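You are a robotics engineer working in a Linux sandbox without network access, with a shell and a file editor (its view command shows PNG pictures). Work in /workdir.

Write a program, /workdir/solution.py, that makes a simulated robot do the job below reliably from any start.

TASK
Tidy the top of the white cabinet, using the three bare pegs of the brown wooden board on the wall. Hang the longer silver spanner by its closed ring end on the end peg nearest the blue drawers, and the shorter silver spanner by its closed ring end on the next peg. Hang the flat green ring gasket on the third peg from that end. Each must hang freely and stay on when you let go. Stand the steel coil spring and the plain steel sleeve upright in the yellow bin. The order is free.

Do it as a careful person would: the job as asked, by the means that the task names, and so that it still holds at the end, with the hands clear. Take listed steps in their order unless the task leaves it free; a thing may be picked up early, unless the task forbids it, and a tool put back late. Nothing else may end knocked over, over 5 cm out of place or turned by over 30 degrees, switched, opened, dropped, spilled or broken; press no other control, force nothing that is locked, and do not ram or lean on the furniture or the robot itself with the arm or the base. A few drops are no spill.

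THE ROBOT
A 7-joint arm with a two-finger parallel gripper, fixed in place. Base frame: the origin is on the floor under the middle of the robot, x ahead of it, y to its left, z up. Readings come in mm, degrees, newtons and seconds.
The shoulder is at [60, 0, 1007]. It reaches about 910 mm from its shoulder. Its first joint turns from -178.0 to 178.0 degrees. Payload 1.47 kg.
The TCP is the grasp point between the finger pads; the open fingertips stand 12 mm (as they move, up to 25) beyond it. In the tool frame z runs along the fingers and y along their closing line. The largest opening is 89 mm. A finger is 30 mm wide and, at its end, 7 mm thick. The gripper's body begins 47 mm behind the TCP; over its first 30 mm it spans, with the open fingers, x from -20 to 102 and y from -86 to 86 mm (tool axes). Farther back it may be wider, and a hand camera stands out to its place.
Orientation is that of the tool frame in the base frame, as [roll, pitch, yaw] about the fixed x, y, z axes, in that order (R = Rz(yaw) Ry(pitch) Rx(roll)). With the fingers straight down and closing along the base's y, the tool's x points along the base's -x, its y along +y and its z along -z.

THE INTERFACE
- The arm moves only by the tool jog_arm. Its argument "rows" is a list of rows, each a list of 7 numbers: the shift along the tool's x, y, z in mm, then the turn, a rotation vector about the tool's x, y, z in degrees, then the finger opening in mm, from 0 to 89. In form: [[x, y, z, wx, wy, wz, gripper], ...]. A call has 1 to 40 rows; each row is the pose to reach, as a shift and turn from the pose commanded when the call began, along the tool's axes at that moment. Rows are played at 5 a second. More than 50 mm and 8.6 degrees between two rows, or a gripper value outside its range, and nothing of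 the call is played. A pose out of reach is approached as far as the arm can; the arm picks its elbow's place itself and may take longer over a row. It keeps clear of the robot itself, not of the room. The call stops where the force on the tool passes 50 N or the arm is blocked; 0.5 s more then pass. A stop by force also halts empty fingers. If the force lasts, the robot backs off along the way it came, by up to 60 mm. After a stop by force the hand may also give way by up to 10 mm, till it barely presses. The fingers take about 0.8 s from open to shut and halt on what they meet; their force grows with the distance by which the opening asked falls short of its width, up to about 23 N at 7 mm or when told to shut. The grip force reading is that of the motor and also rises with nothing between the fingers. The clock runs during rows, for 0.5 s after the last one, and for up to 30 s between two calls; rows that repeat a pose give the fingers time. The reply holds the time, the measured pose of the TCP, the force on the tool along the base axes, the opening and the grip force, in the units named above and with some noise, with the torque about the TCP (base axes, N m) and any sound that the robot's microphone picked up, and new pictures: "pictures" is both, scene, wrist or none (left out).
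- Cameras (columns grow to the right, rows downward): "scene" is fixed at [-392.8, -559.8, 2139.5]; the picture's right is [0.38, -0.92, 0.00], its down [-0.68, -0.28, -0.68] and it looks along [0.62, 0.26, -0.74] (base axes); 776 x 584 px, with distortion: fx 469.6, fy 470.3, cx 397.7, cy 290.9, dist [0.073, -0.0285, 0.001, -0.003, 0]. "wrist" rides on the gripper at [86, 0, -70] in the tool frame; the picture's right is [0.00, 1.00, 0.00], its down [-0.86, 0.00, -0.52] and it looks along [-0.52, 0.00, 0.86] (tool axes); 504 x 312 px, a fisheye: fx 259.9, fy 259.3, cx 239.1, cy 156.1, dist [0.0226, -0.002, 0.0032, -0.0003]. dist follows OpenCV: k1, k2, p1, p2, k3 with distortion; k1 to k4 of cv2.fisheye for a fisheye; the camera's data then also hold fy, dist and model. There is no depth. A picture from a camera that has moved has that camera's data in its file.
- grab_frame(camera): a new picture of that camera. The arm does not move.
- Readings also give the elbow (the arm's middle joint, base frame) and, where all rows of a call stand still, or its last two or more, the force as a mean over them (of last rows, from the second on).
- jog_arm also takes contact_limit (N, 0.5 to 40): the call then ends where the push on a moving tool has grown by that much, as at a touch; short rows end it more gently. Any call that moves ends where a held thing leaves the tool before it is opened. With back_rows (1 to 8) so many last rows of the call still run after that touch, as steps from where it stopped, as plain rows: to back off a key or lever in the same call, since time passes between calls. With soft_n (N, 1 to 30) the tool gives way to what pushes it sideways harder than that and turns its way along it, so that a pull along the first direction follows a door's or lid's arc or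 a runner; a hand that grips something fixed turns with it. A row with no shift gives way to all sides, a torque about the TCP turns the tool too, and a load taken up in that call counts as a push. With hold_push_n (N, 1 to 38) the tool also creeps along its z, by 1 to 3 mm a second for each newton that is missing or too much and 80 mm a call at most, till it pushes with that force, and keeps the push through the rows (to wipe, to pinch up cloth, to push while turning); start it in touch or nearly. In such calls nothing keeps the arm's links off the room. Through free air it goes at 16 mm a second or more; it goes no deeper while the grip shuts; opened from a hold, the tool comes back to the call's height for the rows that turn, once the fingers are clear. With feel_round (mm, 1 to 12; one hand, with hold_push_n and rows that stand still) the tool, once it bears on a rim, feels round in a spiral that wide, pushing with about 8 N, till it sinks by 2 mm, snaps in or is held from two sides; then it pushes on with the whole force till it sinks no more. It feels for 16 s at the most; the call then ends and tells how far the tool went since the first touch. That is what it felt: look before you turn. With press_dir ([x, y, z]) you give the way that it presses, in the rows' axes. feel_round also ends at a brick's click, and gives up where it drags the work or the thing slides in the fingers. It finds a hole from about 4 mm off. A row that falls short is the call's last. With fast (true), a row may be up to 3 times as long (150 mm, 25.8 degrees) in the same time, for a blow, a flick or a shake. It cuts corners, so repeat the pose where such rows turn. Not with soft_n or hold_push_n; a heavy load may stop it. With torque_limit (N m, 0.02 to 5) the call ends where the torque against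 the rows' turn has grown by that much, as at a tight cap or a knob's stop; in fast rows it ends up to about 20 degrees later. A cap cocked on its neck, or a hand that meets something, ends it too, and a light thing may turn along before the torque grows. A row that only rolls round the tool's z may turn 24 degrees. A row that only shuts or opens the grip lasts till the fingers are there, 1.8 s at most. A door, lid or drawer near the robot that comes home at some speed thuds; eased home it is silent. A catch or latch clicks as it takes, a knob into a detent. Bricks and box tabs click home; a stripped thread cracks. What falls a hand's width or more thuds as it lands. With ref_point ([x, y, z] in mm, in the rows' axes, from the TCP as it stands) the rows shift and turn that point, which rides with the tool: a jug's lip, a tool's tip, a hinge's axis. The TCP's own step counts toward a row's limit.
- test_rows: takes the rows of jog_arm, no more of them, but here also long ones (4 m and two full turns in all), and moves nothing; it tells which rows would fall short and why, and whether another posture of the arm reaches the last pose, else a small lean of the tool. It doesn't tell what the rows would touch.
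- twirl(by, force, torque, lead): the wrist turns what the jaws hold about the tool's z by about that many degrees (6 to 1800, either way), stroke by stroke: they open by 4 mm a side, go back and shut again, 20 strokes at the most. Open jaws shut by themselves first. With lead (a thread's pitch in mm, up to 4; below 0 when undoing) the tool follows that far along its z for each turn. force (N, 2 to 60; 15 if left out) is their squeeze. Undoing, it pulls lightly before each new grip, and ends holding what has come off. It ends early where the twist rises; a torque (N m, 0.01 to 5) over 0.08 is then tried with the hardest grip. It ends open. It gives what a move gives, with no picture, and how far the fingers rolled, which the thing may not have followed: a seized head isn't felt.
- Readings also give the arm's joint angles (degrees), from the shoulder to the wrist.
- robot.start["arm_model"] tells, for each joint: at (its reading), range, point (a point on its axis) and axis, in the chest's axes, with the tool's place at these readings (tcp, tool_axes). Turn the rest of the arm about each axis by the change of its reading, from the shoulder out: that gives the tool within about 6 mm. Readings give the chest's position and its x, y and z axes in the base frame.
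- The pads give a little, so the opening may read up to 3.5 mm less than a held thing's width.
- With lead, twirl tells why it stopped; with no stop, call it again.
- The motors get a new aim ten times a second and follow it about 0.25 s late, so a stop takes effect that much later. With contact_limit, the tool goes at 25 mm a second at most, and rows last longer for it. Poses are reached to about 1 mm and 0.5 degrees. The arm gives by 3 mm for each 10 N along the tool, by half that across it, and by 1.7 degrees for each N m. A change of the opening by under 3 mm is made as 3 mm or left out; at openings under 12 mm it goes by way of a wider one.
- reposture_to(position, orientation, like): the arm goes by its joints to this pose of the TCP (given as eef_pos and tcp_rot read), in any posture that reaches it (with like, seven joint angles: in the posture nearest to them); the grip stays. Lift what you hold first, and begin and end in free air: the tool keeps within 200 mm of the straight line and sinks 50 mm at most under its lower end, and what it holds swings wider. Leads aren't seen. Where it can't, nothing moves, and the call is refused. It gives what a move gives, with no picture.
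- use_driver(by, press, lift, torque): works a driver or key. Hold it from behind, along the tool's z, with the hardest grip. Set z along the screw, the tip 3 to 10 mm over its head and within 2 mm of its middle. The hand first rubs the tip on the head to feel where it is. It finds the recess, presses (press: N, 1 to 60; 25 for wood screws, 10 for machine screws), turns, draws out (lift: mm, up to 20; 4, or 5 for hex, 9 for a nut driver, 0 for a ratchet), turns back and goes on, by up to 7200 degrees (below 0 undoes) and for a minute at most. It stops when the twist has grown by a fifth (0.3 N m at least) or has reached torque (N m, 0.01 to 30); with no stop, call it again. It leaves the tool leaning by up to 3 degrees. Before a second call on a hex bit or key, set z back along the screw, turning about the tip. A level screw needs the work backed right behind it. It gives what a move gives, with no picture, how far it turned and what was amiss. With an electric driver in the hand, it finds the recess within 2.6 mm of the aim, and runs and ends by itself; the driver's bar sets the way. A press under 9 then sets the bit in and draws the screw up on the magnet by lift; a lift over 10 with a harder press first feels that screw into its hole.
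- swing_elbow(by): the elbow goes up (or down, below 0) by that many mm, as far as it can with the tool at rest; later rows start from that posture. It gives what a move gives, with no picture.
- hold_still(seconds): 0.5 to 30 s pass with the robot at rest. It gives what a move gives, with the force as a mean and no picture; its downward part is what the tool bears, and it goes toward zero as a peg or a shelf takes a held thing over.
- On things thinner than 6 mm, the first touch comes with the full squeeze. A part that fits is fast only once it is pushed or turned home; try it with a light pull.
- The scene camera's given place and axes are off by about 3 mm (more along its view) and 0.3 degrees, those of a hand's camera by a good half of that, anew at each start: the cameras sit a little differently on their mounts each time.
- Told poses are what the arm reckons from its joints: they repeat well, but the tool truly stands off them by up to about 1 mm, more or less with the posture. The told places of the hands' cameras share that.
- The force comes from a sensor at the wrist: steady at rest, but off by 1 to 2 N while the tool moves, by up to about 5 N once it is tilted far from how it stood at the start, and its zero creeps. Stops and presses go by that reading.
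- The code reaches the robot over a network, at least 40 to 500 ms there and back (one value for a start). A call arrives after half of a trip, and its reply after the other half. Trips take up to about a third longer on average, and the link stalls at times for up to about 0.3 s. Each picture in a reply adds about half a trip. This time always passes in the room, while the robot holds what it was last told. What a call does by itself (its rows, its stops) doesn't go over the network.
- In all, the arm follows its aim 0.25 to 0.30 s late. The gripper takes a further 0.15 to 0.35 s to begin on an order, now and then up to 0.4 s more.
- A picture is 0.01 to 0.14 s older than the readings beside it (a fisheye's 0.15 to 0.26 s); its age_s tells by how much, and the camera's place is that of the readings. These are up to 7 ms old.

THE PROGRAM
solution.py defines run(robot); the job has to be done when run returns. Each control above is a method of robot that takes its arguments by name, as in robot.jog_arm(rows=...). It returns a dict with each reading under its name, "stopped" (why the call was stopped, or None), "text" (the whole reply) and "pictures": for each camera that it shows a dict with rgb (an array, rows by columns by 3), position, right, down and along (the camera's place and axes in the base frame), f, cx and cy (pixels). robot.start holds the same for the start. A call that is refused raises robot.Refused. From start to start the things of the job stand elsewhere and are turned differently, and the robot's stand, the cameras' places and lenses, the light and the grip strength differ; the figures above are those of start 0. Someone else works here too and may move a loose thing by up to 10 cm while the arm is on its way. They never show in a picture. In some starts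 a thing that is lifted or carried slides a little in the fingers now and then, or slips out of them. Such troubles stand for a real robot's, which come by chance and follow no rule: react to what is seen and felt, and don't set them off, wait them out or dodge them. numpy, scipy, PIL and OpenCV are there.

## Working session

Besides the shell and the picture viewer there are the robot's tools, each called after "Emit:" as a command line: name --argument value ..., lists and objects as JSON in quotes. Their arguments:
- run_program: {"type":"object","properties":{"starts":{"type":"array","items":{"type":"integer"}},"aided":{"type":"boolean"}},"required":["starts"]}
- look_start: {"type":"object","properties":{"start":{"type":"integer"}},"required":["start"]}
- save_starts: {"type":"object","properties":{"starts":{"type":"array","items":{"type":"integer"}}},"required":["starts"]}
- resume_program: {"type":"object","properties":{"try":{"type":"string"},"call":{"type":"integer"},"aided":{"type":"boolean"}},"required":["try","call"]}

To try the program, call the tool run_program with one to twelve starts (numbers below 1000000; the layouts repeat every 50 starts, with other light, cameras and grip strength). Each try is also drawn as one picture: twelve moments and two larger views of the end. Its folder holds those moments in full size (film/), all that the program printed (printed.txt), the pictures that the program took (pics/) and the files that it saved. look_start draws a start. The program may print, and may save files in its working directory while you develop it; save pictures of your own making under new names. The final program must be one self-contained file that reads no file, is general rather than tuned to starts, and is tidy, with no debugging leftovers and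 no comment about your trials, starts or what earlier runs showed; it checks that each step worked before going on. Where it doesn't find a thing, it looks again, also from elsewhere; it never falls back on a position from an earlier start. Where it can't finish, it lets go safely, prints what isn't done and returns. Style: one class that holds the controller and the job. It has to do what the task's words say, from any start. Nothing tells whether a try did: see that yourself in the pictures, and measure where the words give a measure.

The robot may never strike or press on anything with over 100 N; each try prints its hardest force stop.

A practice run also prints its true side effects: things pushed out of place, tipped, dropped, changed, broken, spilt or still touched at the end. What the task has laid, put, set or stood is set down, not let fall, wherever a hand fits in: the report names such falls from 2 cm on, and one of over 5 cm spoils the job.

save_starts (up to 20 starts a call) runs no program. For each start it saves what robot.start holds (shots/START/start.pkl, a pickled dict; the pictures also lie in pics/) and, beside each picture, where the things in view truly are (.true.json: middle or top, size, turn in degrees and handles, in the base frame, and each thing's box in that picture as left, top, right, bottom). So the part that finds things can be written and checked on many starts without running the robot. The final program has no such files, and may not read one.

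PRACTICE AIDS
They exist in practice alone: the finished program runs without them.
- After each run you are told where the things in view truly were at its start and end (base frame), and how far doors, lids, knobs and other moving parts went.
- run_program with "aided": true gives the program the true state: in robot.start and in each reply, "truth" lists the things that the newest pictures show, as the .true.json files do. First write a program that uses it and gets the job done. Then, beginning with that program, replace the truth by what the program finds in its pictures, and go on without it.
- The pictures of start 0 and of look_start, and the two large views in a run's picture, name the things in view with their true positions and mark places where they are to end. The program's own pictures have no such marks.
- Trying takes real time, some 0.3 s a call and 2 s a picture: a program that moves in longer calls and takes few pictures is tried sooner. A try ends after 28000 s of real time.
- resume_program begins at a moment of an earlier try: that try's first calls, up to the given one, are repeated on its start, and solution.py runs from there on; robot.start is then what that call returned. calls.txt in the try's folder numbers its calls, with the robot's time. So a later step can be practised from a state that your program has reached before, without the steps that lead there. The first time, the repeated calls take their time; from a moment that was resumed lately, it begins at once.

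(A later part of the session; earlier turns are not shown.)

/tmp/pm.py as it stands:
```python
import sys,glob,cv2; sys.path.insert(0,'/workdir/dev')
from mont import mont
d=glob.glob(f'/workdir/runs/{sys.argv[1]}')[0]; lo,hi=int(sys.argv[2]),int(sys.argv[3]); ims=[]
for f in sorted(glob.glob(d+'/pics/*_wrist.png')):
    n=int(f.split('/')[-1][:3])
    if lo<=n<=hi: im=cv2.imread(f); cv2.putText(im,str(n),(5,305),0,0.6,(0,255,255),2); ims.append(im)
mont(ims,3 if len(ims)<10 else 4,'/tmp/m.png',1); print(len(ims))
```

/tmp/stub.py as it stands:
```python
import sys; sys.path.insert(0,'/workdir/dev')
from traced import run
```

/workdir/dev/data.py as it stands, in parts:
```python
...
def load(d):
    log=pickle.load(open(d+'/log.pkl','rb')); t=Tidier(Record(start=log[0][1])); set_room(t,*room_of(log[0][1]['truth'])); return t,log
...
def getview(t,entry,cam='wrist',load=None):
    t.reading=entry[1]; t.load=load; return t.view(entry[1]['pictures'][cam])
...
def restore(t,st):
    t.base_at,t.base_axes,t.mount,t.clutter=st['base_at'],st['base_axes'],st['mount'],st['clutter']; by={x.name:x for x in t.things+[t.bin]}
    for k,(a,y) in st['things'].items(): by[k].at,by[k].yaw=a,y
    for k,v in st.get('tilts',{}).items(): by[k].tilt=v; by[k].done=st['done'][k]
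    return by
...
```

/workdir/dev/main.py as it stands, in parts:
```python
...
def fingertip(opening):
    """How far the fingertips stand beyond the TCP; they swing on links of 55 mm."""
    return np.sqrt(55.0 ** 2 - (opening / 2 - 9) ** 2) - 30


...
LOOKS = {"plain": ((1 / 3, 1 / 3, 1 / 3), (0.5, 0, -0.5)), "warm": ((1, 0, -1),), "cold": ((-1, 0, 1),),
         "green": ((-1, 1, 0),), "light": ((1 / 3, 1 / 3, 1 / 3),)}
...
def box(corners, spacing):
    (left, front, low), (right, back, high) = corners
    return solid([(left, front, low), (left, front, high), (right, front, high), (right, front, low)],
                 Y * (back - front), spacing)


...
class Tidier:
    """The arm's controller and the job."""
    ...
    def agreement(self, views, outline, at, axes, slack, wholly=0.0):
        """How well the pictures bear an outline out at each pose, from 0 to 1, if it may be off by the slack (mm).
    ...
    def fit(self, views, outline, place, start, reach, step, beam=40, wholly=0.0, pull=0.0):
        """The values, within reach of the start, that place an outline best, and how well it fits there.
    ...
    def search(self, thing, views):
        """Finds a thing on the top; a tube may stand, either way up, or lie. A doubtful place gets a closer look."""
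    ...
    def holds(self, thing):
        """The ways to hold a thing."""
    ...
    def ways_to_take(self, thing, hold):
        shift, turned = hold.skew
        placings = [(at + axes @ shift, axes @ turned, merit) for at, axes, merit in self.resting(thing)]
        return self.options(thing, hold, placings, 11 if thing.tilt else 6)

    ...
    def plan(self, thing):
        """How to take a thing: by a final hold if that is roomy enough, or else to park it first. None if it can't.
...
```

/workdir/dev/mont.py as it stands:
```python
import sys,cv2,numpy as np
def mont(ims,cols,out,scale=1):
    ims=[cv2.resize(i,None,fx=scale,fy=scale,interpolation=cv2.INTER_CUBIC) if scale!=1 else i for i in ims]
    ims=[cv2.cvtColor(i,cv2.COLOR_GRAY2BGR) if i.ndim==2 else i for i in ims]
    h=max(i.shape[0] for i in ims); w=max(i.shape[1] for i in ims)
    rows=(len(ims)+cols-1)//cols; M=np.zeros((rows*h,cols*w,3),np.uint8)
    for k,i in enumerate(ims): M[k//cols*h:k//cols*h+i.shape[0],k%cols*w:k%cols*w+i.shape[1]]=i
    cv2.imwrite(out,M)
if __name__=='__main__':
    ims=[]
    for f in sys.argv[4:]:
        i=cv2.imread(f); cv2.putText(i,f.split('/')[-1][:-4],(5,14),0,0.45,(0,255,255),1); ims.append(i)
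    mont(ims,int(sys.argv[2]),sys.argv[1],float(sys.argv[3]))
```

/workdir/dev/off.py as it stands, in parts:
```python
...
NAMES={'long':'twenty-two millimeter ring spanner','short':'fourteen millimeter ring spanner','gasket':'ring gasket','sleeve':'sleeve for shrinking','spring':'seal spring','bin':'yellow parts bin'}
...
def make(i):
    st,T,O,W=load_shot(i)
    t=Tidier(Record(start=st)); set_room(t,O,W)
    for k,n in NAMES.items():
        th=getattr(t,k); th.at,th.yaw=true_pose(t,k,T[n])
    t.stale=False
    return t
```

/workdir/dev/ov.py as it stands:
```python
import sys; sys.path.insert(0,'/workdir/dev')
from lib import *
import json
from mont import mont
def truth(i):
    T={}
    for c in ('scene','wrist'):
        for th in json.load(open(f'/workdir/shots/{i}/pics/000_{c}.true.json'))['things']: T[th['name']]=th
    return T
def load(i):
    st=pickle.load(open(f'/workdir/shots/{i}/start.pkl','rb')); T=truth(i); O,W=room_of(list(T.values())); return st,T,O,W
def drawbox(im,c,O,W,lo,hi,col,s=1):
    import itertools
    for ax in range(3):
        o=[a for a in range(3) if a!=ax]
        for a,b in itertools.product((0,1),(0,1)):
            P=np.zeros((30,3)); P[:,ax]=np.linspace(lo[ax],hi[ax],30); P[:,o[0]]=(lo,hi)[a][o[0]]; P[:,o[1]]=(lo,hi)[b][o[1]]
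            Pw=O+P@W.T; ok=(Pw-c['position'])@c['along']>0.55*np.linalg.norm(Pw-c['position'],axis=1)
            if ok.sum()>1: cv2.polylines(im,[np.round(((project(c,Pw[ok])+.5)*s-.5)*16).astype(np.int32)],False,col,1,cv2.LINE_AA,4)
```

Emit:
resume_program --try "031_start39" --call 120 --aided true

```text
start 39: the program ran to its end; ended at 228 s after 8 calls; force stops 0; side effects: hung gasket is still touched; picture: runs/036_start39/film.png
truly, at the start (base frame, mm): twenty-two millimeter ring spanner middle [543.0, 11.0, 903.0], turned 0.0 degrees; seal ring board sixth peg top [525.0, 594.0, 1404.0], turned -90.0 degrees; fourteen millimeter ring spanner middle [528.0, -129.0, 903.0], turned 3.0 degrees; seal ring board fifth peg top [395.0, 594.0, 1404.0], turned -90.0 degrees; ring gasket middle [479.0, -255.0, 901.0], turned -173.0 degrees; seal ring board fourth peg top [265.0, 594.0, 1404.0], turned -90.0 degrees; seal spring middle [754.0, -288.0, 925.0], turned 102.0 degrees; yellow parts bin middle [587.0, -449.0, 935.0], turned -52.0 degrees; sleeve for shrinking middle [807.0, -9.0, 935.0], turned 92.0 degrees; o-ring drawer bank number thirty-one drawer middle [733.0, 88.0, 1251.0], slid to 0.0 (shut 0.0, open 158.0); o-ring drawer bank number twenty-five drawer middle [733.0, 88.0, 1346.0], slid to 0.0 (shut 0.0, open 158.0); o-ring drawer bank number thirty-two drawer middle [733.0, -67.0, 1251.0], slid to 0.0 (shut 0.0, open 158.0); o-ring drawer bank number twenty-six drawer middle [733.0, -67.0, 1346.0], slid to 0.0 (shut 0.0, open 158.0); o-ring drawer bank number nineteen drawer middle [733.0, 88.0, 1441.0], slid to 0.0 (shut 0.0, open 158.0); o-ring drawer bank number twenty drawer middle [733.0, -67.0, 1441.0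], slid to 0.0 (shut 0.0, open 158.0); o-ring drawer bank number thirteen drawer middle [733.0, 88.0, 1536.0], slid to 0.0 (shut 0.0, open 158.0)
truly, at the end (base frame, mm): twenty-two millimeter ring spanner middle [525.0, 593.0, 1266.0], turned 0.0 degrees; seal ring board sixth peg top [525.0, 594.0, 1404.0], turned -90.0 degrees; fourteen millimeter ring spanner middle [395.0, 597.0, 1311.0], turned 179.0 degrees; seal ring board fifth peg top [395.0, 594.0, 1404.0], turned -90.0 degrees; ring gasket middle [452.0, 334.0, 1399.0], turned 116.0 degrees; seal ring board fourth peg top [265.0, 594.0, 1404.0], turned -90.0 degrees; seal spring middle [754.0, -288.0, 925.0], turned 102.0 degrees; yellow parts bin middle [587.0, -449.0, 935.0], turned -52.0 degrees; sleeve for shrinking middle [807.0, -9.0, 935.0], turned 92.0 degrees; o-ring drawer bank number nineteen drawer middle [733.0, 88.0, 1441.0], slid to 0.0 (shut 0.0, open 158.0); o-ring drawer bank number twenty-five drawer middle [733.0, 88.0, 1346.0], slid to 0.0 (shut 0.0, open 158.0); o-ring middle [135.0, 595.0, 1379.0], turned -180.0 degrees; o-ring drawer bank number thirteen drawer middle [733.0, 88.0, 1536.0], slid to 0.0 (shut 0.0, open 158.0); o-ring middle [135.0, 611.0, 1379.0], turned 180.0 degrees; o-ring drawer bank number thirty-one drawer middle [733.0, 88.0, 1251.0], slid to 0.0 (shut 0.0, open 158.0); o-ring drawer bank number seven drawer middle [733.0, 88.0, 1631.0], slid to 0.0 (shut 0.0, open 158.0)
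truly, parts that move: o-ring drawer bank number thirty-one drawer slides from 0 (shut) to 158 (open) mm: 0 at the start, 0 to 0 on the way, 0 at the end; o-ring drawer bank number twenty-five drawer slides from 0 (shut) to 158 (open) mm: 0 at the start, 0 to 0 on the way, 0 at the end; o-ring drawer bank number thirty-two drawer slides from 0 (shut) to 158 (open) mm: 0 at the start, 0 to 0 on the way, 0 at the end; o-ring drawer bank number twenty-six drawer slides from 0 (shut) to 158 (open) mm: 0 at the start, 0 to 0 on the way, 0 at the end; o-ring drawer bank number nineteen drawer slides from 0 (shut) to 158 (open) mm: 0 at the start, 0 to 0 on the way, 0 at the end; o-ring drawer bank number twenty drawer slides from 0 (shut) to 158 (open) mm: 0 at the start, 0 to 0 on the way, 0 at the end; o-ring drawer bank number thirteen drawer slides from 0 (shut) to 158 (open) mm: 0 at the start, 0 to 0 on the way, 0 at the end; o-ring drawer bank number twenty-seven drawer slides from 0 (shut) to 158 (open) mm: 0 at the start, 0 to 0 on the way, 0 at the end
25.2 16.7
18 224.8 [429.7, 324.8, 1414.3] 17.8 0.3 stopped in row 18: the held thing left the tool; the commanded pose is now the measured one
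wrist [([451.0, 330.0, 1400.0], array([-11.2,  23. ,   5.7]), 89)]
scene [([451.0, 334.0, 1399.0], array([-14.1,  22.4,   8.5]), 91)]
22.0 None None
wrist [([451.0, 334.0, 1399.0], array([-14.1,  22.4,   8.5]), 92)]
scene [([451.0, 334.0, 1399.0], array([-14.1,  22.4,   8.5]), 92)]
22.0 None None
```

```bash
cd /workdir && cp /tmp/stub.py solution.py && cat dev/off.py | head -60; cat dev/data.py; cat dev/feas.py | head -40; cat dev/scen.py | head -60
```

```text
import sys,time,pickle,json,warnings; warnings.simplefilter('ignore')
sys.path.insert(0,'/workdir/dev')
import numpy as np, glob
from ov import load as load_shot
np.set_printoptions(precision=0,suppress=True,linewidth=200)
def source(): return ''.join(open(f).read() for f in sorted(glob.glob('/workdir/src/[a-z]_*.py')))
open('/workdir/dev/main.py','w').write(source())
from main import *
NAMES={'long':'twenty-two millimeter ring spanner','short':'fourteen millimeter ring spanner','gasket':'ring gasket','sleeve':'sleeve for shrinking','spring':'seal spring','bin':'yellow parts bin'}
def set_room(t,O,W):
    t.base_axes=W.T.copy(); t.base_at=-W.T@(O+W[:,1]*40)
def true_pose(t,key,th):
    c=t.base_at+t.base_axes@np.array(th['centre']); yaw=th['yaw']+bearing(t.base_axes[:,0]); z=th['foot_top_z'][0]
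    c[2]=z
    if key=='long': yaw+=180; c=c+heading(yaw)*123.3
    if key=='short': yaw+=180; c=c+heading(yaw)*83.7
    if key=='bin': yaw-=90; c=c+heading(yaw)*4
    return c,(yaw+180)%360-180
def make(i):
    st,T,O,W=load_shot(i)
    t=Tidier(Record(start=st)); set_room(t,O,W)
    for k,n in NAMES.items():
        th=getattr(t,k); th.at,th.yaw=true_pose(t,k,T[n])
    t.stale=False
    return t
import sys,glob,pickle; sys.path.insert(0,'/workdir/dev')
from off import *
from lib import room_of
from mont import mont
def runs(*nums): return [d for n in nums for d in sorted(glob.glob(f'/workdir/runs/{n:03d}_start*'),key=lambda d:int(d.split('start')[1]))]
def load(d):
    log=pickle.load(open(d+'/log.pkl','rb')); t=Tidier(Record(start=log[0][1])); set_room(t,*room_of(log[0][1]['truth'])); return t,log
def truths(t,r): return {k:true_pose(t,k,x) for k,n in NAMES.items() for x in r.get('truth',[]) if x['name']==n}
def getview(t,entry,cam='wrist',load=None):
    t.reading=entry[1]; t.load=load; return t.view(entry[1]['pictures'][cam])
def draw(t,view,outline,at,axes,s=2,im=None,col=(0,0,255),gain=1):
    if im is None:
        im=cv2.resize(np.clip(view.rgb[...,::-1]*float(gain),0,255).astype(np.uint8),None,fx=s,fy=s,interpolation=cv2.INTER_CUBIC)
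        m=cv2.resize((view.depth<1e5).astype(np.uint8),None,fx=s,fy=s,interpolation=cv2.INTER_NEAREST)
        cv2.drawContours(im,cv2.findContours(m,cv2.RETR_LIST,cv2.CHAIN_APPROX_SIMPLE)[0],-1,(255,128,0),1)
    eye,cam=t.camera(view)
    if axes is None: axes=UP
    if axes.ndim==1: axes=aim(axes,at-eye+1e-6)
    for look,sm in outline:
        P=at+sm[:,0]@axes.T; ok=(((P-eye)*(sm[:,2]@axes.T)).sum(1)<=0)&(((P-eye)*(sm[:,3]@axes.T)).sum(1)>=0)
        u,v=pixels(view,(P[ok]-eye)@cam)
        for a,b in zip(u,v):
            if abs(a)<2000 and abs(b)<2000: cv2.circle(im,(int(((a+.5)*s-.5)*16),int(((b+.5)*s-.5)*16)),16,col,-1,cv2.LINE_AA,4)
    return im
def restore(t,st):
    t.base_at,t.base_axes,t.mount,t.clutter=st['base_at'],st['base_axes'],st['mount'],st['clutter']; by={x.name:x for x in t.things+[t.bin]}
    for k,(a,y) in st['things'].items(): by[k].at,by[k].yaw=a,y
    for k,v in st.get('tilts',{}).items(): by[k].tilt=v; by[k].done=st['done'][k]
    return by
def pics(log,cam='wrist'): return [(i,e) for i,e in enumerate(log) if i and cam in e[1].get('pictures',{})]
def rectified(t,v,at,axes,xr,yr,z,s=5):
    xs=np.arange(*xr,1/s); ys=np.arange(*yr,1/s); P=np.stack(np.meshgrid(xs,ys,[z]),-1)[:,:,0]@axes.T+at; eye,cam=t.camera(v)
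    u,w=pixels(v,(P-eye)@cam); return cv2.remap(v.rgb[...,::-1].copy(),u.astype(np.float32),w.astype(np.float32),cv2.INTER_CUBIC)
import sys; sys.path.insert(0,'/workdir/dev')
from off import *
def tl(h): return int(round(np.degrees(np.arccos(min(1,-h.frame[2,2])))))
for i in map(int,sys.argv[1:]):
    t=make(i); t0=time.time(); s=f'{i:2d} '
    for n in range(12):
        todo=[x for x in t.things if not x.done]
        if not todo: break
        p=t.next_plan(todo)
        if not p: s+=f' NOPLAN {[x.name for x in todo]}'; break
        th=p.thing; w=t.best_way(t.ways_to_take(th,p.hold))
        s+=f' {th.name.split()[-1][:3] if th.kind!="spanner" else th.name[:4]} t{tl(p.hold)}'+(f'h{p.hold.cost-tl(p.hold)/8:.0f}' if th.kind=='tube' else '')+f' {w.merit:.0f}'
        if p.later:
            w=t.way_to_park(th,p.hold,p.later,th.at); th.at=w.at; th.yaw=bearing(w.axes[:,0]); s+=f' PARK{w.merit:.0f}|'
        else:
            w=t.best_way(t.options(th,p.hold,t.bin_placings(th),2)) if th.kind=='tube' else t.way_to_thread(th,p.hold); s+=f'/{w.merit:.0f}|'; th.done=True
            th.at=w.at if th.kind=='tube' else t.tips[th.peg]+(0,45,-20)
    print(s,f'{time.time()-t0:.0f}s',flush=True)
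import sys; sys.path.insert(0,'/workdir/dev')
from traced import *
from data import restore
from showlog import L
import json
def staged_ring(s):
    g=s.gasket; hold=s.hold_of(g,UP*(fingertip(0)+1),leaning(0,0),0); hold.opening=0
    w=s.best_way(s.options(g,hold,s.resting(g),6)); s.travel(w.joints); s.grip(0); s.jog(w.path); print('inside',s.grip(89)); s.jog(w.path[::-1])
    g.at=None; s.stale=True
    # to the pegs, as after a slip on the way
    s.look_at_pegs(90,2)
def staged_invert(s):
    th=s.sleeve
    if not th.tilt: th.tilt=180; th.at=th.at+UP*70
    sa,sr,sl=s.see_again,s.see_around,s.see_slide; s.see_again=s.see_around=lambda *a,**k:None
    while th.tilt:
        p=s.plan(th); p.later=p.later or s.holds(th)[0]; p.hold.width+=3.5*(th.tilt<170); s.take(p); s.park()
    s.see_again,s.see_around=sa,sr; s.stale=True
def staged_binlie(s,th,seed):
    rng=np.random.default_rng(seed); s.open_hand(); s.survey()
    if not th.tilt: hold=[h for h in s.holds(th) if abs(h.frame[2,2]+np.cos(np.radians(56)))<.01][0]; p=Record(thing=th,hold=hold,later=hold)
    else: p=s.plan(th)
    s.take(p); A=turn(UP,s.bin.yaw)
    for _ in range(50):
        pl=[(s.bin.at+A@(rng.uniform(-50,50),rng.uniform(-20,20),85)-heading(y)*th.height/2,turn(UP,y)@turn(Y,90)@turn(UP,r),0) for y in rng.uniform(-180,180,3) for r in (-30,0,30)]
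        w=s.best_way(s.options(th,s.load.hold,pl,0))
        if w: break
    s.travel(w.joints); s.jog(w.path); s.load=None; th.left_at=w.at; s.grip(70); s.jog(w.path[::-1]); s.stale=True
def run(robot):
    cfg=json.load(open('/workdir/dev/scen.json')); log=L(cfg['run'])
    robot.start['arm_model']=log[0][1]['arm_model']; s=Traced(robot)
    restore(s,log[cfg['k']][2]); s.stale=False; s.surveys=1; s.opening=float(round(s.reading['gripper_width']))
    if 'views' in cfg: log=L(cfg['views'])
    robot.start['arm_model']=log[0][1]['arm_model']
    for e in log[:30]:
        if e[0].startswith('find_room>look_at_pegs>look') and e[1].get('pictures'): r=s.reading; s.reading=e[1]; s.board_views.append(s.view(e[1]['pictures']['wrist'])); s.reading=r
    del log
    t0=time.time()
    def say(*a):
        print(*a,f'[{len(s.log)}]'); s.note('SAY',*a)
        if time.time()-t0>cfg.get('limit',1500): raise RuntimeError('too long')
    main.print=say
    try:
        exec(cfg['setup']); say('STAGED'); say(s.tidy()); s.let_go()
    finally: s.save()
```

```bash
cd /workdir && cat > /tmp/rolls.py <<'E'
import glob,re,numpy as np
for f in sorted(glob.glob('runs/0[23]*/calls.log')):
    L=open(f).read().split('\n')
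    for i,l in enumerate(L):
        m=re.match(r'SAY Setback: the (sleeve|coil spring) left',l)
        if m:
            k='sleeve' if m[1]=='sleeve' else 'spring'
            at=next(re.search(r' at \[([^\]]*)\]',x)[1] for x in L[i::-1] if ' at [' in x)
            loc=[x for x in L[i:i+90] if re.match(r'   locate survey\S* '+k,x)]
            loc=max(loc,key=lambda x:float(x.split()[4])) if loc else ''
            print(f[5:-10],k,at,'->',re.sub(r'\s+',' ',loc.split(k,1)[-1])[:75])
E
python /tmp/rolls.py
```

```text
020_start15 sleeve  107.1 -685.6 1031.7 ->  5 0.47 [ 136.2 -678.5 900. ] 0 tilt 0/0 err [-0.6 -0.9 0. ]
020_start15 sleeve   54.8 -654.  1049.  ->  5 0.42 [ 61.5 -675.5 926. ] -130 tilt 94/94 err [ 0.2 -0.9 -0.3] 1
020_start16 sleeve   92.8 -727.5 1055.  ->  5 0.52 [ 170.9 -721. 926. ] -6 tilt 94/94 err [ 1.3 0.1 -0.3] 0
020_start16 spring   92.  -797.2 1038.3 ->  5 0.37 [ 111.2 -772.5 921.5] 86 tilt 90/90 err [ 1.6 0.8 -0.5] 3
020_start16 spring  -75.4 -762.1 1019.3 ->  5 0.33 [ 46.4 -935.3 925.5] -187 tilt 90/90 err [ 100.4 -177.9 3.5] -2
020_start16 sleeve   19.7 -713.7 1036.7 ->  5 0.44 [-194.6 -788.5 926. ] 5 tilt 94/89 err [0.9 0.6 1.7] 1
021_start23 spring  136.9 -987.8 1018.9 ->  7 0.41 [ 123.3 -1019.3 925.5] 10 tilt 90/90 err [-0.8 -2.5 -0.5] 3
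021_start24 sleeve   64.  -811.5 1050.8 ->  5 0.48 [ 88.5 -804.5 900. ] 0 tilt 0/0 err [2.2 0.3 0. ]
022_start13 sleeve   23.9 -890.5 1065.  ->  5 0.53 [ 99.5 -847.5 900. ] 0 tilt 0/0 err [1.3 0.5 0. ]
022_start23 spring  -25.2 -988.3 1026.2 ->  5 0.40 [ -38.9 -1012.2 921.5] -111 tilt 90/90 err [-0.2 -0.4 -0.5] -1
022_start26 sleeve    4.4 -850.  1102.9 ->  6 0.49 [ 67.1 -846.4 926. ] -10 tilt 94/94 err [-1. -1.5 -0.3] -4
022_start26 sleeve  -97.7 -819.2 1019.9 ->  7 0.34 [ 18. -859. 900.] 0 tilt 0/180 err [ 4.4 -2.7 0. ]
029_start23 spring  -40.8 -913.  1035.1 ->  7 0.27 [ 161.4 -904.8 921.5] -66 tilt 90/90 err [1053.4 281.2 899.5] 22
030_start57 sleeve   82.4 -784.9 1024.2 ->  7 0.41 [ 93.7 -777.4 926. ] 81 tilt 94/94 err [ 2.3 -0.8 -0.3] 42
030_start57 spring   96.2 -805.1 1030.2 ->  5 0.42 [ -2.2 -784.2 900. ] 0 tilt 0/180 err [ 0.4 -0.4 0. ]
030_start57 spring  -47.2 -791.9 1076.2 ->  5 0.42 [ -2.2 -784.2 900. ] 0 tilt 0/180 err [ 0.4 -0.4 0. ]
030_start61 spring  244.7 -798.4  986.  ->  5 0.38 [ 271. -788. 900.] 0 tilt 0/0 err [1.5 1.3 0. ]
030_start61 spring  216.6 -806.1 1008.3 ->  5 0.36 [ 340.6 -812. 921.5] 75 tilt 90/90 err [-1.3 0.1 0.5] -6
```

```bash
cd /workdir && cat > /tmp/edge.py <<'E'
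import sys; sys.path.insert(0,'/workdir/dev')
from off import *
import os
out={k:[] for k in NAMES}
for i in range(40):
    try: t=make(i)
    except Exception as e: continue
    for k in NAMES:
        a=getattr(t,k).at; out[k].append(min(-585-a[1],a[0]+186,a[1]+1284))
for k in out: print(k,np.sort(out[k]).round().astype(int))
E
python /tmp/edge.py; grep -h -E "take>grip|take>back_out|hang>|stand_in_bin>" runs/03[02]*/calls.log | grep -oE " w [0-9.]+" | sort | uniq -c | sort -k3 -n | awk '{printf "%s:%s ", $3,$1}'; sed -n 1,60p dev/fing2.py
```

```text
long [ 18  21  33  37  37  37  38  38  43  45  45  45  46  48  50  51  51  53  54  56  61  69  70  71  73  73  77  77 101 212]
short [ -1   0  14  41  48  49  62  69  75  79  79  79  79  80  93  94  96  99 102 107 131 145 147 152 164 170 174 182 188 202]
gasket [ 50  53  56  59  73  76  79  79  79  89  91  91  94  97 104 110 114 114 120 120 123 131 135 139 155 158 165 165 175 178]
sleeve [ 26  30  39  68 109 117 125 127 131 136 153 161 164 165 171 172 177 195 207 214 220 246 261 263 272 291 319 323 330 342]
spring [ 59  86  97  98 132 134 163 188 199 204 205 217 219 226 234 236 248 251 258 259 275 275 275 279 284 290 296 333 345 346]
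bin [ 94  99 100 112 115 115 116 117 131 136 157 175 176 189 214 226 228 240 268 269 278 288 292 295 297 298 301 305 317 331]
0.0:2 15.0:12 15.1:30 15.2:81 15.3:26 20.8:1 21.8:13 21.9:1 22.0:58 22.2:5 22.3:8 22.4:143 22.6:20 24.4:4 24.8:4 25.2:36 25.5:1 25.7:14 25.8:2 25.9:11 26.0:2 26.1:12 27.4:4 27.6:5 27.9:13 28.1:7 28.4:5 28.8:8 28.9:21 30.7:1 31.1:1 31.6:6 31.8:3 31.9:3 32.0:3 32.1:3 32.3:6 32.4:2 32.5:4 32.6:4 38.4:1 38.6:2 38.8:28 38.9:10 39.2:3 39.4:1 42.4:11 42.5:6 42.6:5 42.7:4 42.8:13 42.9:5 43.1:7 43.2:9 43.3:3 43.5:23 43.6:6 43.7:27 43.8:8 44.0:33 44.1:16 44.4:2 49.6:2 59.5:3 59.6:15 59.7:9 59.8:1 59.9:13 60.0:9 60.1:8 60.3:9 60.4:6 60.5:4 64.0:1 66.0:1 import sys; sys.path.insert(0,'/workdir/dev')
from data import *
cal=pickle.load(open('/tmp/cal.pkl','rb')); ims=[]
for name in ('030_start54','032_start32','030_start52'):
    keep,last,ys=cal[name]; t=Tidier(Record(start=keep[0][1])); restore(t,last)
    e=[e for e in keep if 'look_down' in e[0]][0]; v=getview(t,e); at,F=t.pose; w=e[1]['gripper_width']; tip=fingertip(w); h=w/2
    ol=[]
    for s in (-1,1):
        ol+=[line((15,s*h,tip),(15,s*h,tip-30),12),line((15,s*h,tip),(-15,s*h,tip),12),line((15,s*h,tip),(15,s*(h+7),tip),4),line((15,s*(h+7),tip),(15,s*(h+7),tip-12),5),line((-15,s*h,tip),(-15,s*h,tip-30),12)]
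    im=draw(t,v,[('plain',np.vstack(ol))],at,F,s=4,gain=1.6); ims.append(im[700:1248,300:1650]); print(w,tip)
cv2.imwrite('/tmp/m.png',np.vstack(ims))
```

```bash
cd /workdir && cat > /tmp/g33.py <<'E'
import sys; sys.path.insert(0,'/workdir/dev')
from data import *
t,log=load('/workdir/runs/032_start33'); by=restore(t,log[-1][2]); t.reading=log[-1][1]; t.stale=False
sp=t.spring; sp.done=False; sp.at=t.base_at+t.base_axes@np.array([451,-493,900.]); print(sp.at,t.stand,t.clutter,t.bin.at,t.bin.yaw,t.sleeve.at)
print('shoulder dist',np.linalg.norm(t.base_axes.T@(sp.at-t.base_at)-t.pivots[1]))
for label in ('with','without'):
    hs=t.holds(sp); print(label,[len(t.ways_to_take(sp,h)) for h in hs])
    p=t.plan(sp); print(p and (p.merit,p.later is not None))
    t.clutter=[]
print([ (x['name'],x['centre'],x['size'],x['yaw']) for x in log[5][1]['truth']+log[0][1]['truth'] if 'driver' in x['name']][:1])
E
python /tmp/g33.py; ls runs/031_start33/pics | tail -40 | tr '\n' ' '
```

```text
[ -125. -1128.   900.] [-575. -634.   -0.] [[255.74530029296875, -1206.358642578125, 918.0, np.float64(49.7932014465332), np.float64(69.36708068847656), 18, np.float64(0.27829963483349424), 20], [-86.0, -1146.5, 918.0, np.float64(7.5), np.float64(15.0), 18, np.float64(1.5707963267948966), 20]] [  125. -1005.   900.] -169.21875 [ 183. -994.  904.]
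shoulder dist 638.26172531337
with [0, 0, 0, 0, 0, 0, 0, 0, 0, 0, 0, 0, 0, 0, 0, 0, 0, 0, 0, 0, 0, 0, 0, 0, 0, 0, 0]
None
without [11, 11, 11, 11, 11, 11, 11, 11, 11, 11, 11, 11, 11, 11, 11, 11, 11, 11, 11, 11, 11, 11, 11, 11, 11, 11, 11]
(np.float64(35.74581332317777), False)
[]
294_wrist.json 294_wrist.png 300_wrist.json 300_wrist.png 304_wrist.json 304_wrist.png 307_wrist.json 307_wrist.png 310_wrist.json 310_wrist.png 319_wrist.json 319_wrist.png 323_wrist.json 323_wrist.png 326_wrist.json 326_wrist.png 330_wrist.json 330_wrist.png 333_wrist.json 333_wrist.png 338_wrist.json 338_wrist.png 342_wrist.json 342_wrist.png 345_wrist.json 345_wrist.png 348_wrist.json 348_wrist.png 351_wrist.json 351_wrist.png 356_wrist.json 356_wrist.png 360_wrist.json 360_wrist.png 363_wrist.json 363_wrist.png 366_wrist.json 366_wrist.png 369_wrist.json 369_wrist.png 
```

```bash
cd /workdir && python /tmp/pm.py 031_start33 304 326
```

```text
6
```

View /tmp/m.png

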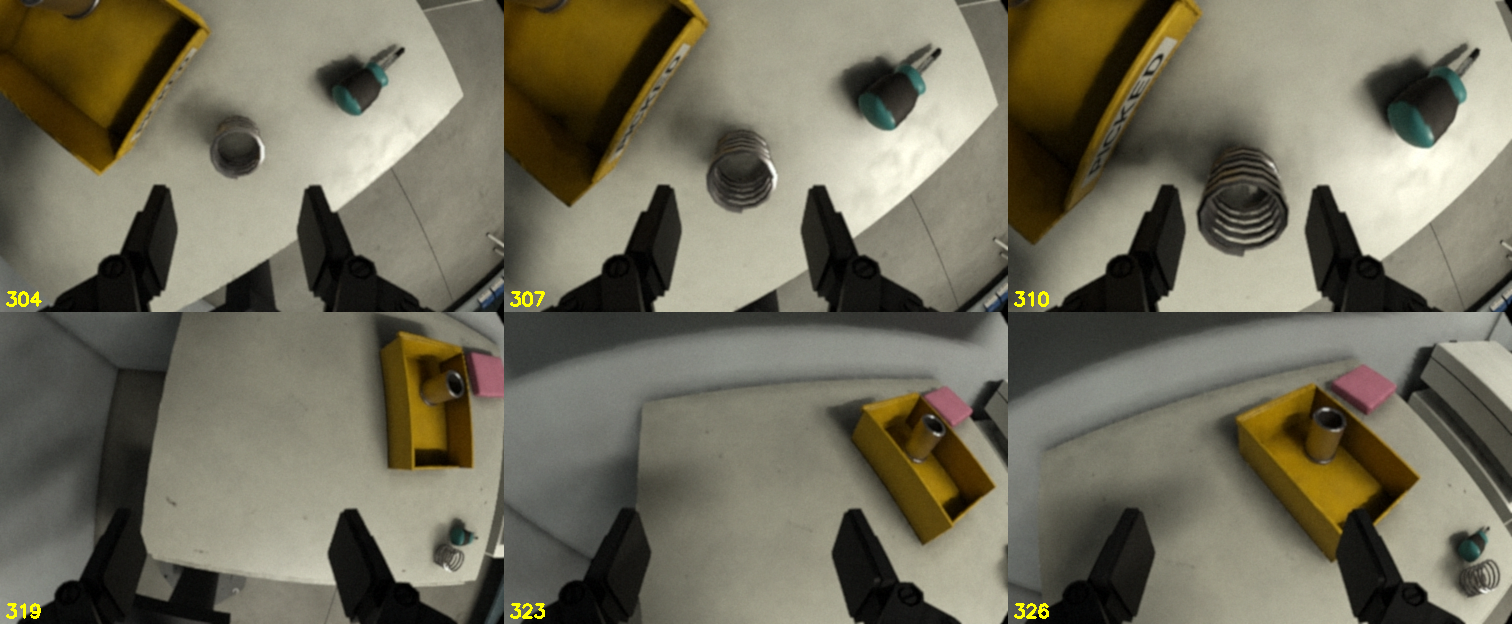

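```bash
cd /workdir && cat > dev/fing3.py <<'E'
import sys; sys.path.insert(0,'/workdir/dev')
from data import *
import main
from scipy.optimize import minimize
np.set_printoptions(precision=2,suppress=True)
main.LOOKS['dark']=((-1/3,-1/3,-1/3),)
cal=pickle.load(open('/tmp/cal.pkl','rb')); res=[]
def outline(w,hx,gap,th,dt,length=10):
    tip=fingertip(w)+dt; h=w/2+gap
    rim=np.vstack([box(((-hx,lo,tip-length),(hx,lo+th,tip)),1.5) for lo in (h,-h-th)])
    return [('dark',rim[rim[:,0,2]>tip-length+.01])]
for name in list(cal)[::3]:
    keep,last,ys=cal[name]; t=Tidier(Record(start=keep[0][1])); restore(t,last); t.mount=np.zeros(6)
    es=[e for e in keep if 'look_down' in e[0]][:5]; V=[]
    for e in es:
        v=getview(t,e); v.depth[2:-2,2:-2]=np.inf; V.append((v,t.pose))
    w=es[0][1]['gripper_width']
    def score(p,slack):
        ol=outline(w,*p[3:]); return -np.mean([t.agreement([v],ol,(at+F@p[:3])[None],F[None],slack)[0] for v,(at,F) in V])
    v,(at,F)=V[1]
    s0,sc=t.fit([v],outline(w,14.5,0.5,6,-0.5),lambda x:(at+x@F.T,np.tile(F,(len(x),1,1))),(0,0,0),(6,6,6),(2,2,2))
    p=np.r_[s0,14.5,0.5,6,-0.5]
    for st in (1,.5,.25,.25):
        for it in range(3):
            for k in (0,1,2,3,4,5):
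                c=[p+np.eye(7)[k]*st*d for d in (0,-1,1)]; p=min(c,key=lambda q:score(q,0))
    print(name,w,s0,'%.2f'%sc,p,'%.2f'%-score(p,0),flush=True); res.append(p)
print(np.median(res,0))
E
python dev/fing3.py
```

```text
020_start15 88.7 [0.5 1.5 0.5] 0.49 [ 0.5   1.25  0.25 14.75  0.5   7.5  -0.5 ] 0.53
020_start18 88.8 [-1.   -1.5   1.75] 0.54 [-1.5  -1.75  1.75 14.5   0.5   7.   -0.5 ] 0.53
020_start21 88.9 [-2.75 -1.25  0.5 ] 0.36 [-2.25 -1.5   0.   14.75  0.5   7.5  -0.5 ] 0.47
021_start24 88.8 [ 1.25 -1.5  -4.  ] 0.48 [ 1.25 -1.5  -4.   14.5   0.5   7.25 -0.5 ] 0.53
021_start27 88.7 [-2.  0.  1.] 0.48 [-2.    0.    1.25 14.75  0.5   7.25 -0.5 ] 0.56
021_start66 88.8 [ 0.75 -1.75 -0.5 ] 0.51 [ 0.25 -1.75 -0.25 14.5   0.5   7.   -0.5 ] 0.56
022_start24 88.8 [ 1.25 -1.   -3.75] 0.48 [ 1.25 -1.25 -3.75 14.5   0.5   7.25 -0.5 ] 0.52
022_start69 88.8 [ 1.5  -0.25 -1.5 ] 0.46 [ 1.25 -0.5  -1.5  14.5   0.5   7.25 -0.5 ] 0.55
030_start50 88.8 [ 0.    1.5  -2.25] 0.43 [-0.25  1.25 -2.25 14.75  0.5   7.5  -0.5 ] 0.47
030_start57 88.8 [ 2.25  0.   -2.75] 0.54 [ 1.5   0.   -2.75 14.5   0.5   7.25 -0.5 ] 0.51
030_start72 88.7 [-0.5  1.  -2. ] 0.48 [-0.25  0.75 -2.25 14.5   0.5   7.5  -0.5 ] 0.52
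032_start32 88.8 [ 0.   -1.   -0.25] 0.48 [-0.5  -1.25 -0.25 14.5   0.5   8.   -0.5 ] 0.53
[ 0.   -0.88 -0.88 14.5   0.5   7.25 -0.5 ]
```

```bash
cd /workdir && cat > dev/fing4.py <<'E'
import sys; sys.path.insert(0,'/workdir/dev')
from data import *
import main
np.set_printoptions(precision=2,suppress=True)
main.LOOKS['dark']=((-1/3,-1/3,-1/3),)
cal=pickle.load(open('/tmp/cal.pkl','rb'))
def outline(w,hx=14.5,gap=.5,th=7.25,dt=-.5,length=10):
    tip=fingertip(w)+dt; h=w/2+gap
    rim=np.vstack([box(((-hx,lo,tip-length),(hx,lo+th,tip)),1.5) for lo in (h,-h-th)])
    return [('dark',rim[rim[:,0,2]>tip-length+.01])]
for name in list(cal):
    keep,last,ys=cal[name]; t=Tidier(Record(start=keep[0][1])); restore(t,last)
    es=[e for e in keep if 'look_down' in e[0]][:5]; out=[]
    for e in es[1:3]:
        v=getview(t,e); v.depth[2:-2,2:-2]=np.inf; at,F=t.pose; w=e[1]['gripper_width']
        out.append(t.fit([v],outline(w),lambda x:(at+x@F.T,np.tile(F,(len(x),1,1))),(0,0,0),(6,6,6),(2,2,2)))
    print(name[1:3]+'_'+name[9:],t.mount,out[0][0],out[1][0],'ys',np.round(np.median(ys),1) if len(ys) else '',flush=True)
E
python dev/fing4.py
```

```text
20_15 [-0.23  1.57 -0.77  0.17 -0.03  0.1 ] [ 0.  1. -1.] [ 0.    0.75 -1.  ] ys 0.6
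20_16 [ 0.82 -0.39 -1.42 -0.09 -0.11 -0.17] [-0.25  0.5  -0.75] [ 0.    0.5  -0.75] ys 1.2
20_17 [ 0.41 -1.01 -0.88 -0.02 -0.08  0.21] [ 0.   -0.5  -0.25] [ 0.25  0.   -0.25] ys 0.1
20_18 [ 1.93 -0.05 -3.77 -0.02 -0.08  0.05] [ 0.25  0.25 -1.5 ] [ 0.5   0.   -1.25] ys 0.6
20_19 [ 1.32 -0.77 -0.19  0.36 -0.13  0.01] [0.25 0.75 0.  ] [0.75 0.75 0.  ] ys 0.3
20_20 [ 1.49 -0.33 -2.47  0.09 -0.08 -0.1 ] [ 0.25  0.5  -1.  ] [ 0.25  0.5  -1.  ] ys 1.0
20_21 [ 1.59 -0.3  -1.03  0.14 -0.13 -0.09] [-0.75 -0.25 -0.5 ] [-1.25  0.   -0.25] ys 0.4
20_22 [ 0.03  1.35 -0.99  0.09 -0.08  0.06] [-0.5  0.  -1. ] [-0.5   0.25 -1.25] ys 0.5
21_23 [ 1.61  0.61 -2.4   0.09  0.05 -0.09] [-0.5   1.75 -0.5 ] [-0.5   1.5  -0.75] ys 0.9
21_24 [ 1.28 -1.04  2.95  0.16  0.02 -0.05] [ 0.75 -0.25 -0.75] [ 1.   0.  -0.5] ys 0.1
21_25 [-0.77  0.07 -2.35  0.05 -0.11  0.07] [-0.25  1.   -0.75] [ 0.    1.   -0.75] ys 1.5
21_26 [ 0.94  1.06 -0.14 -0.08 -0.29 -0.03] [-0.25  0.5  -0.5 ] [-0.25  0.5  -0.75] ys -0.4
21_27 [ 0.84  0.08 -3.35  0.15 -0.09 -0.15] [ 0.    0.75 -1.75] [ 0.    0.75 -1.75] ys 0.0
21_28 [ 0.12 -1.04  1.77  0.07 -0.2  -0.15] [-0.5  0.5  0. ] [ 0.   0.5 -0.5] ys 0.4
21_29 [ 1.14 -0.3  -0.31  0.17  0.09  0.1 ] [ 0.25  0.5  -0.5 ] [ 0.25  0.5  -0.5 ] ys 0.2
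21_66 [ 2.96  1.3  -0.84  0.    0.01 -0.01] [-0.75  1.25 -1.5 ] [-0.5   1.25 -1.5 ] ys 0.9
22_13 [ 1.91  0.35 -1.96  0.21  0.01 -0.06] [ 0.25 -0.25 -0.5 ] [ 0.25  0.   -0.5 ] ys 0.3
22_23 [ 1.71  0.63 -2.53  0.11  0.03 -0.08] [-0.5   1.5  -0.75] [-0.5   1.75 -0.75] ys 0.8
22_24 [ 1.6  -0.88  2.66  0.16  0.   -0.06] [ 0.5  0.5 -1. ] [ 1.    0.5  -0.75] ys 0.5
22_26 [ 2.11  1.74 -0.47 -0.06 -0.27  0.04] [-0.75  1.25 -1.5 ] [-0.75  1.5  -1.5 ] ys 0.9
22_67 [-1.21 -0.1  -0.01  0.26 -0.02 -0.09] [ 0.25  0.   -1.25] [ 0.5   0.25 -1.25] ys -1.2
22_69 [ 1.04  0.95  0.83  0.01 -0.28 -0.09] [ 0.    0.   -1.25] [ 0.25  0.   -1.5 ] ys -0.9
22_71 [-0.16  1.24 -3.6  -0.    0.14  0.2 ] [-1.   -1.5   0.75] [-1.25 -1.5   0.5 ] ys -1.2
22_75 [ 1.2   1.1  -0.57  0.23 -0.   -0.17] [-0.5  -0.25 -2.  ] [ 0.    0.25 -1.75] ys -0.4
30_50 [-0.29 -0.35  1.08  0.27 -0.01 -0.06] [ 0.25  1.25 -1.  ] [ 0.    1.25 -0.5 ] ys 1.4
30_52 [-1.86  3.88 -2.66 -0.14  0.18 -0.26] [-0.25  0.25 -1.25] [ 0.    0.75 -1.75] ys 0.4
30_54 [ 0.9   0.17 -0.08  0.12 -0.02  0.03] [-0.25  0.75 -0.25] [ 0.   0.  -0.5] ys 0.4
30_57 [ 1.36 -0.15  1.7   0.01 -0.14  0.16] [ 0.75  1.   -1.  ] [ 0.5   1.   -1.25] ys 1.2
30_59 [ 2.37  0.35  4.22  0.12 -0.08  0.01] [-0.75  0.25 -1.5 ] [-0.5  0.5 -1.5] ys -0.2
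30_61 [ 1.54 -1.13  1.47  0.08 -0.02  0.2 ] [ 0.5   0.   -1.25] [ 1.    0.   -1.25] ys 0.6
30_72 [-0.06  0.05  1.37  0.24  0.08 -0.25] [-0.75  1.25 -0.75] [-0.25  1.   -0.5 ] ys 0.4
30_78 [ 1.4   0.83  0.79 -0.04  0.03 -0.16] [-0.75  0.   -0.75] [-0.75 -0.25 -0.75] ys 0.4
32_31 [ 0.78  0.57 -0.86  0.07 -0.02 -0.13] [ 0.    1.25 -1.5 ] [-0.5  1.  -1. ] ys 1.1
32_32 [-1.43 -0.24  0.25  0.15  0.04  0.05] [ 0.5 -2.5  0. ] [ 0.   -2.5   0.25] ys -1.9
32_33 [ 0.97  0.86  0.58 -0.    0.06 -0.09] [-0.5  -0.25 -1.5 ] [ 0.25  0.   -1.75] ys 0.1
32_39 [ 0.27  1.59 -0.09  0.13 -0.2  -0.08] [-0.25  0.25 -1.  ] [-0.5  -0.25 -1.  ] ys 1.0
```

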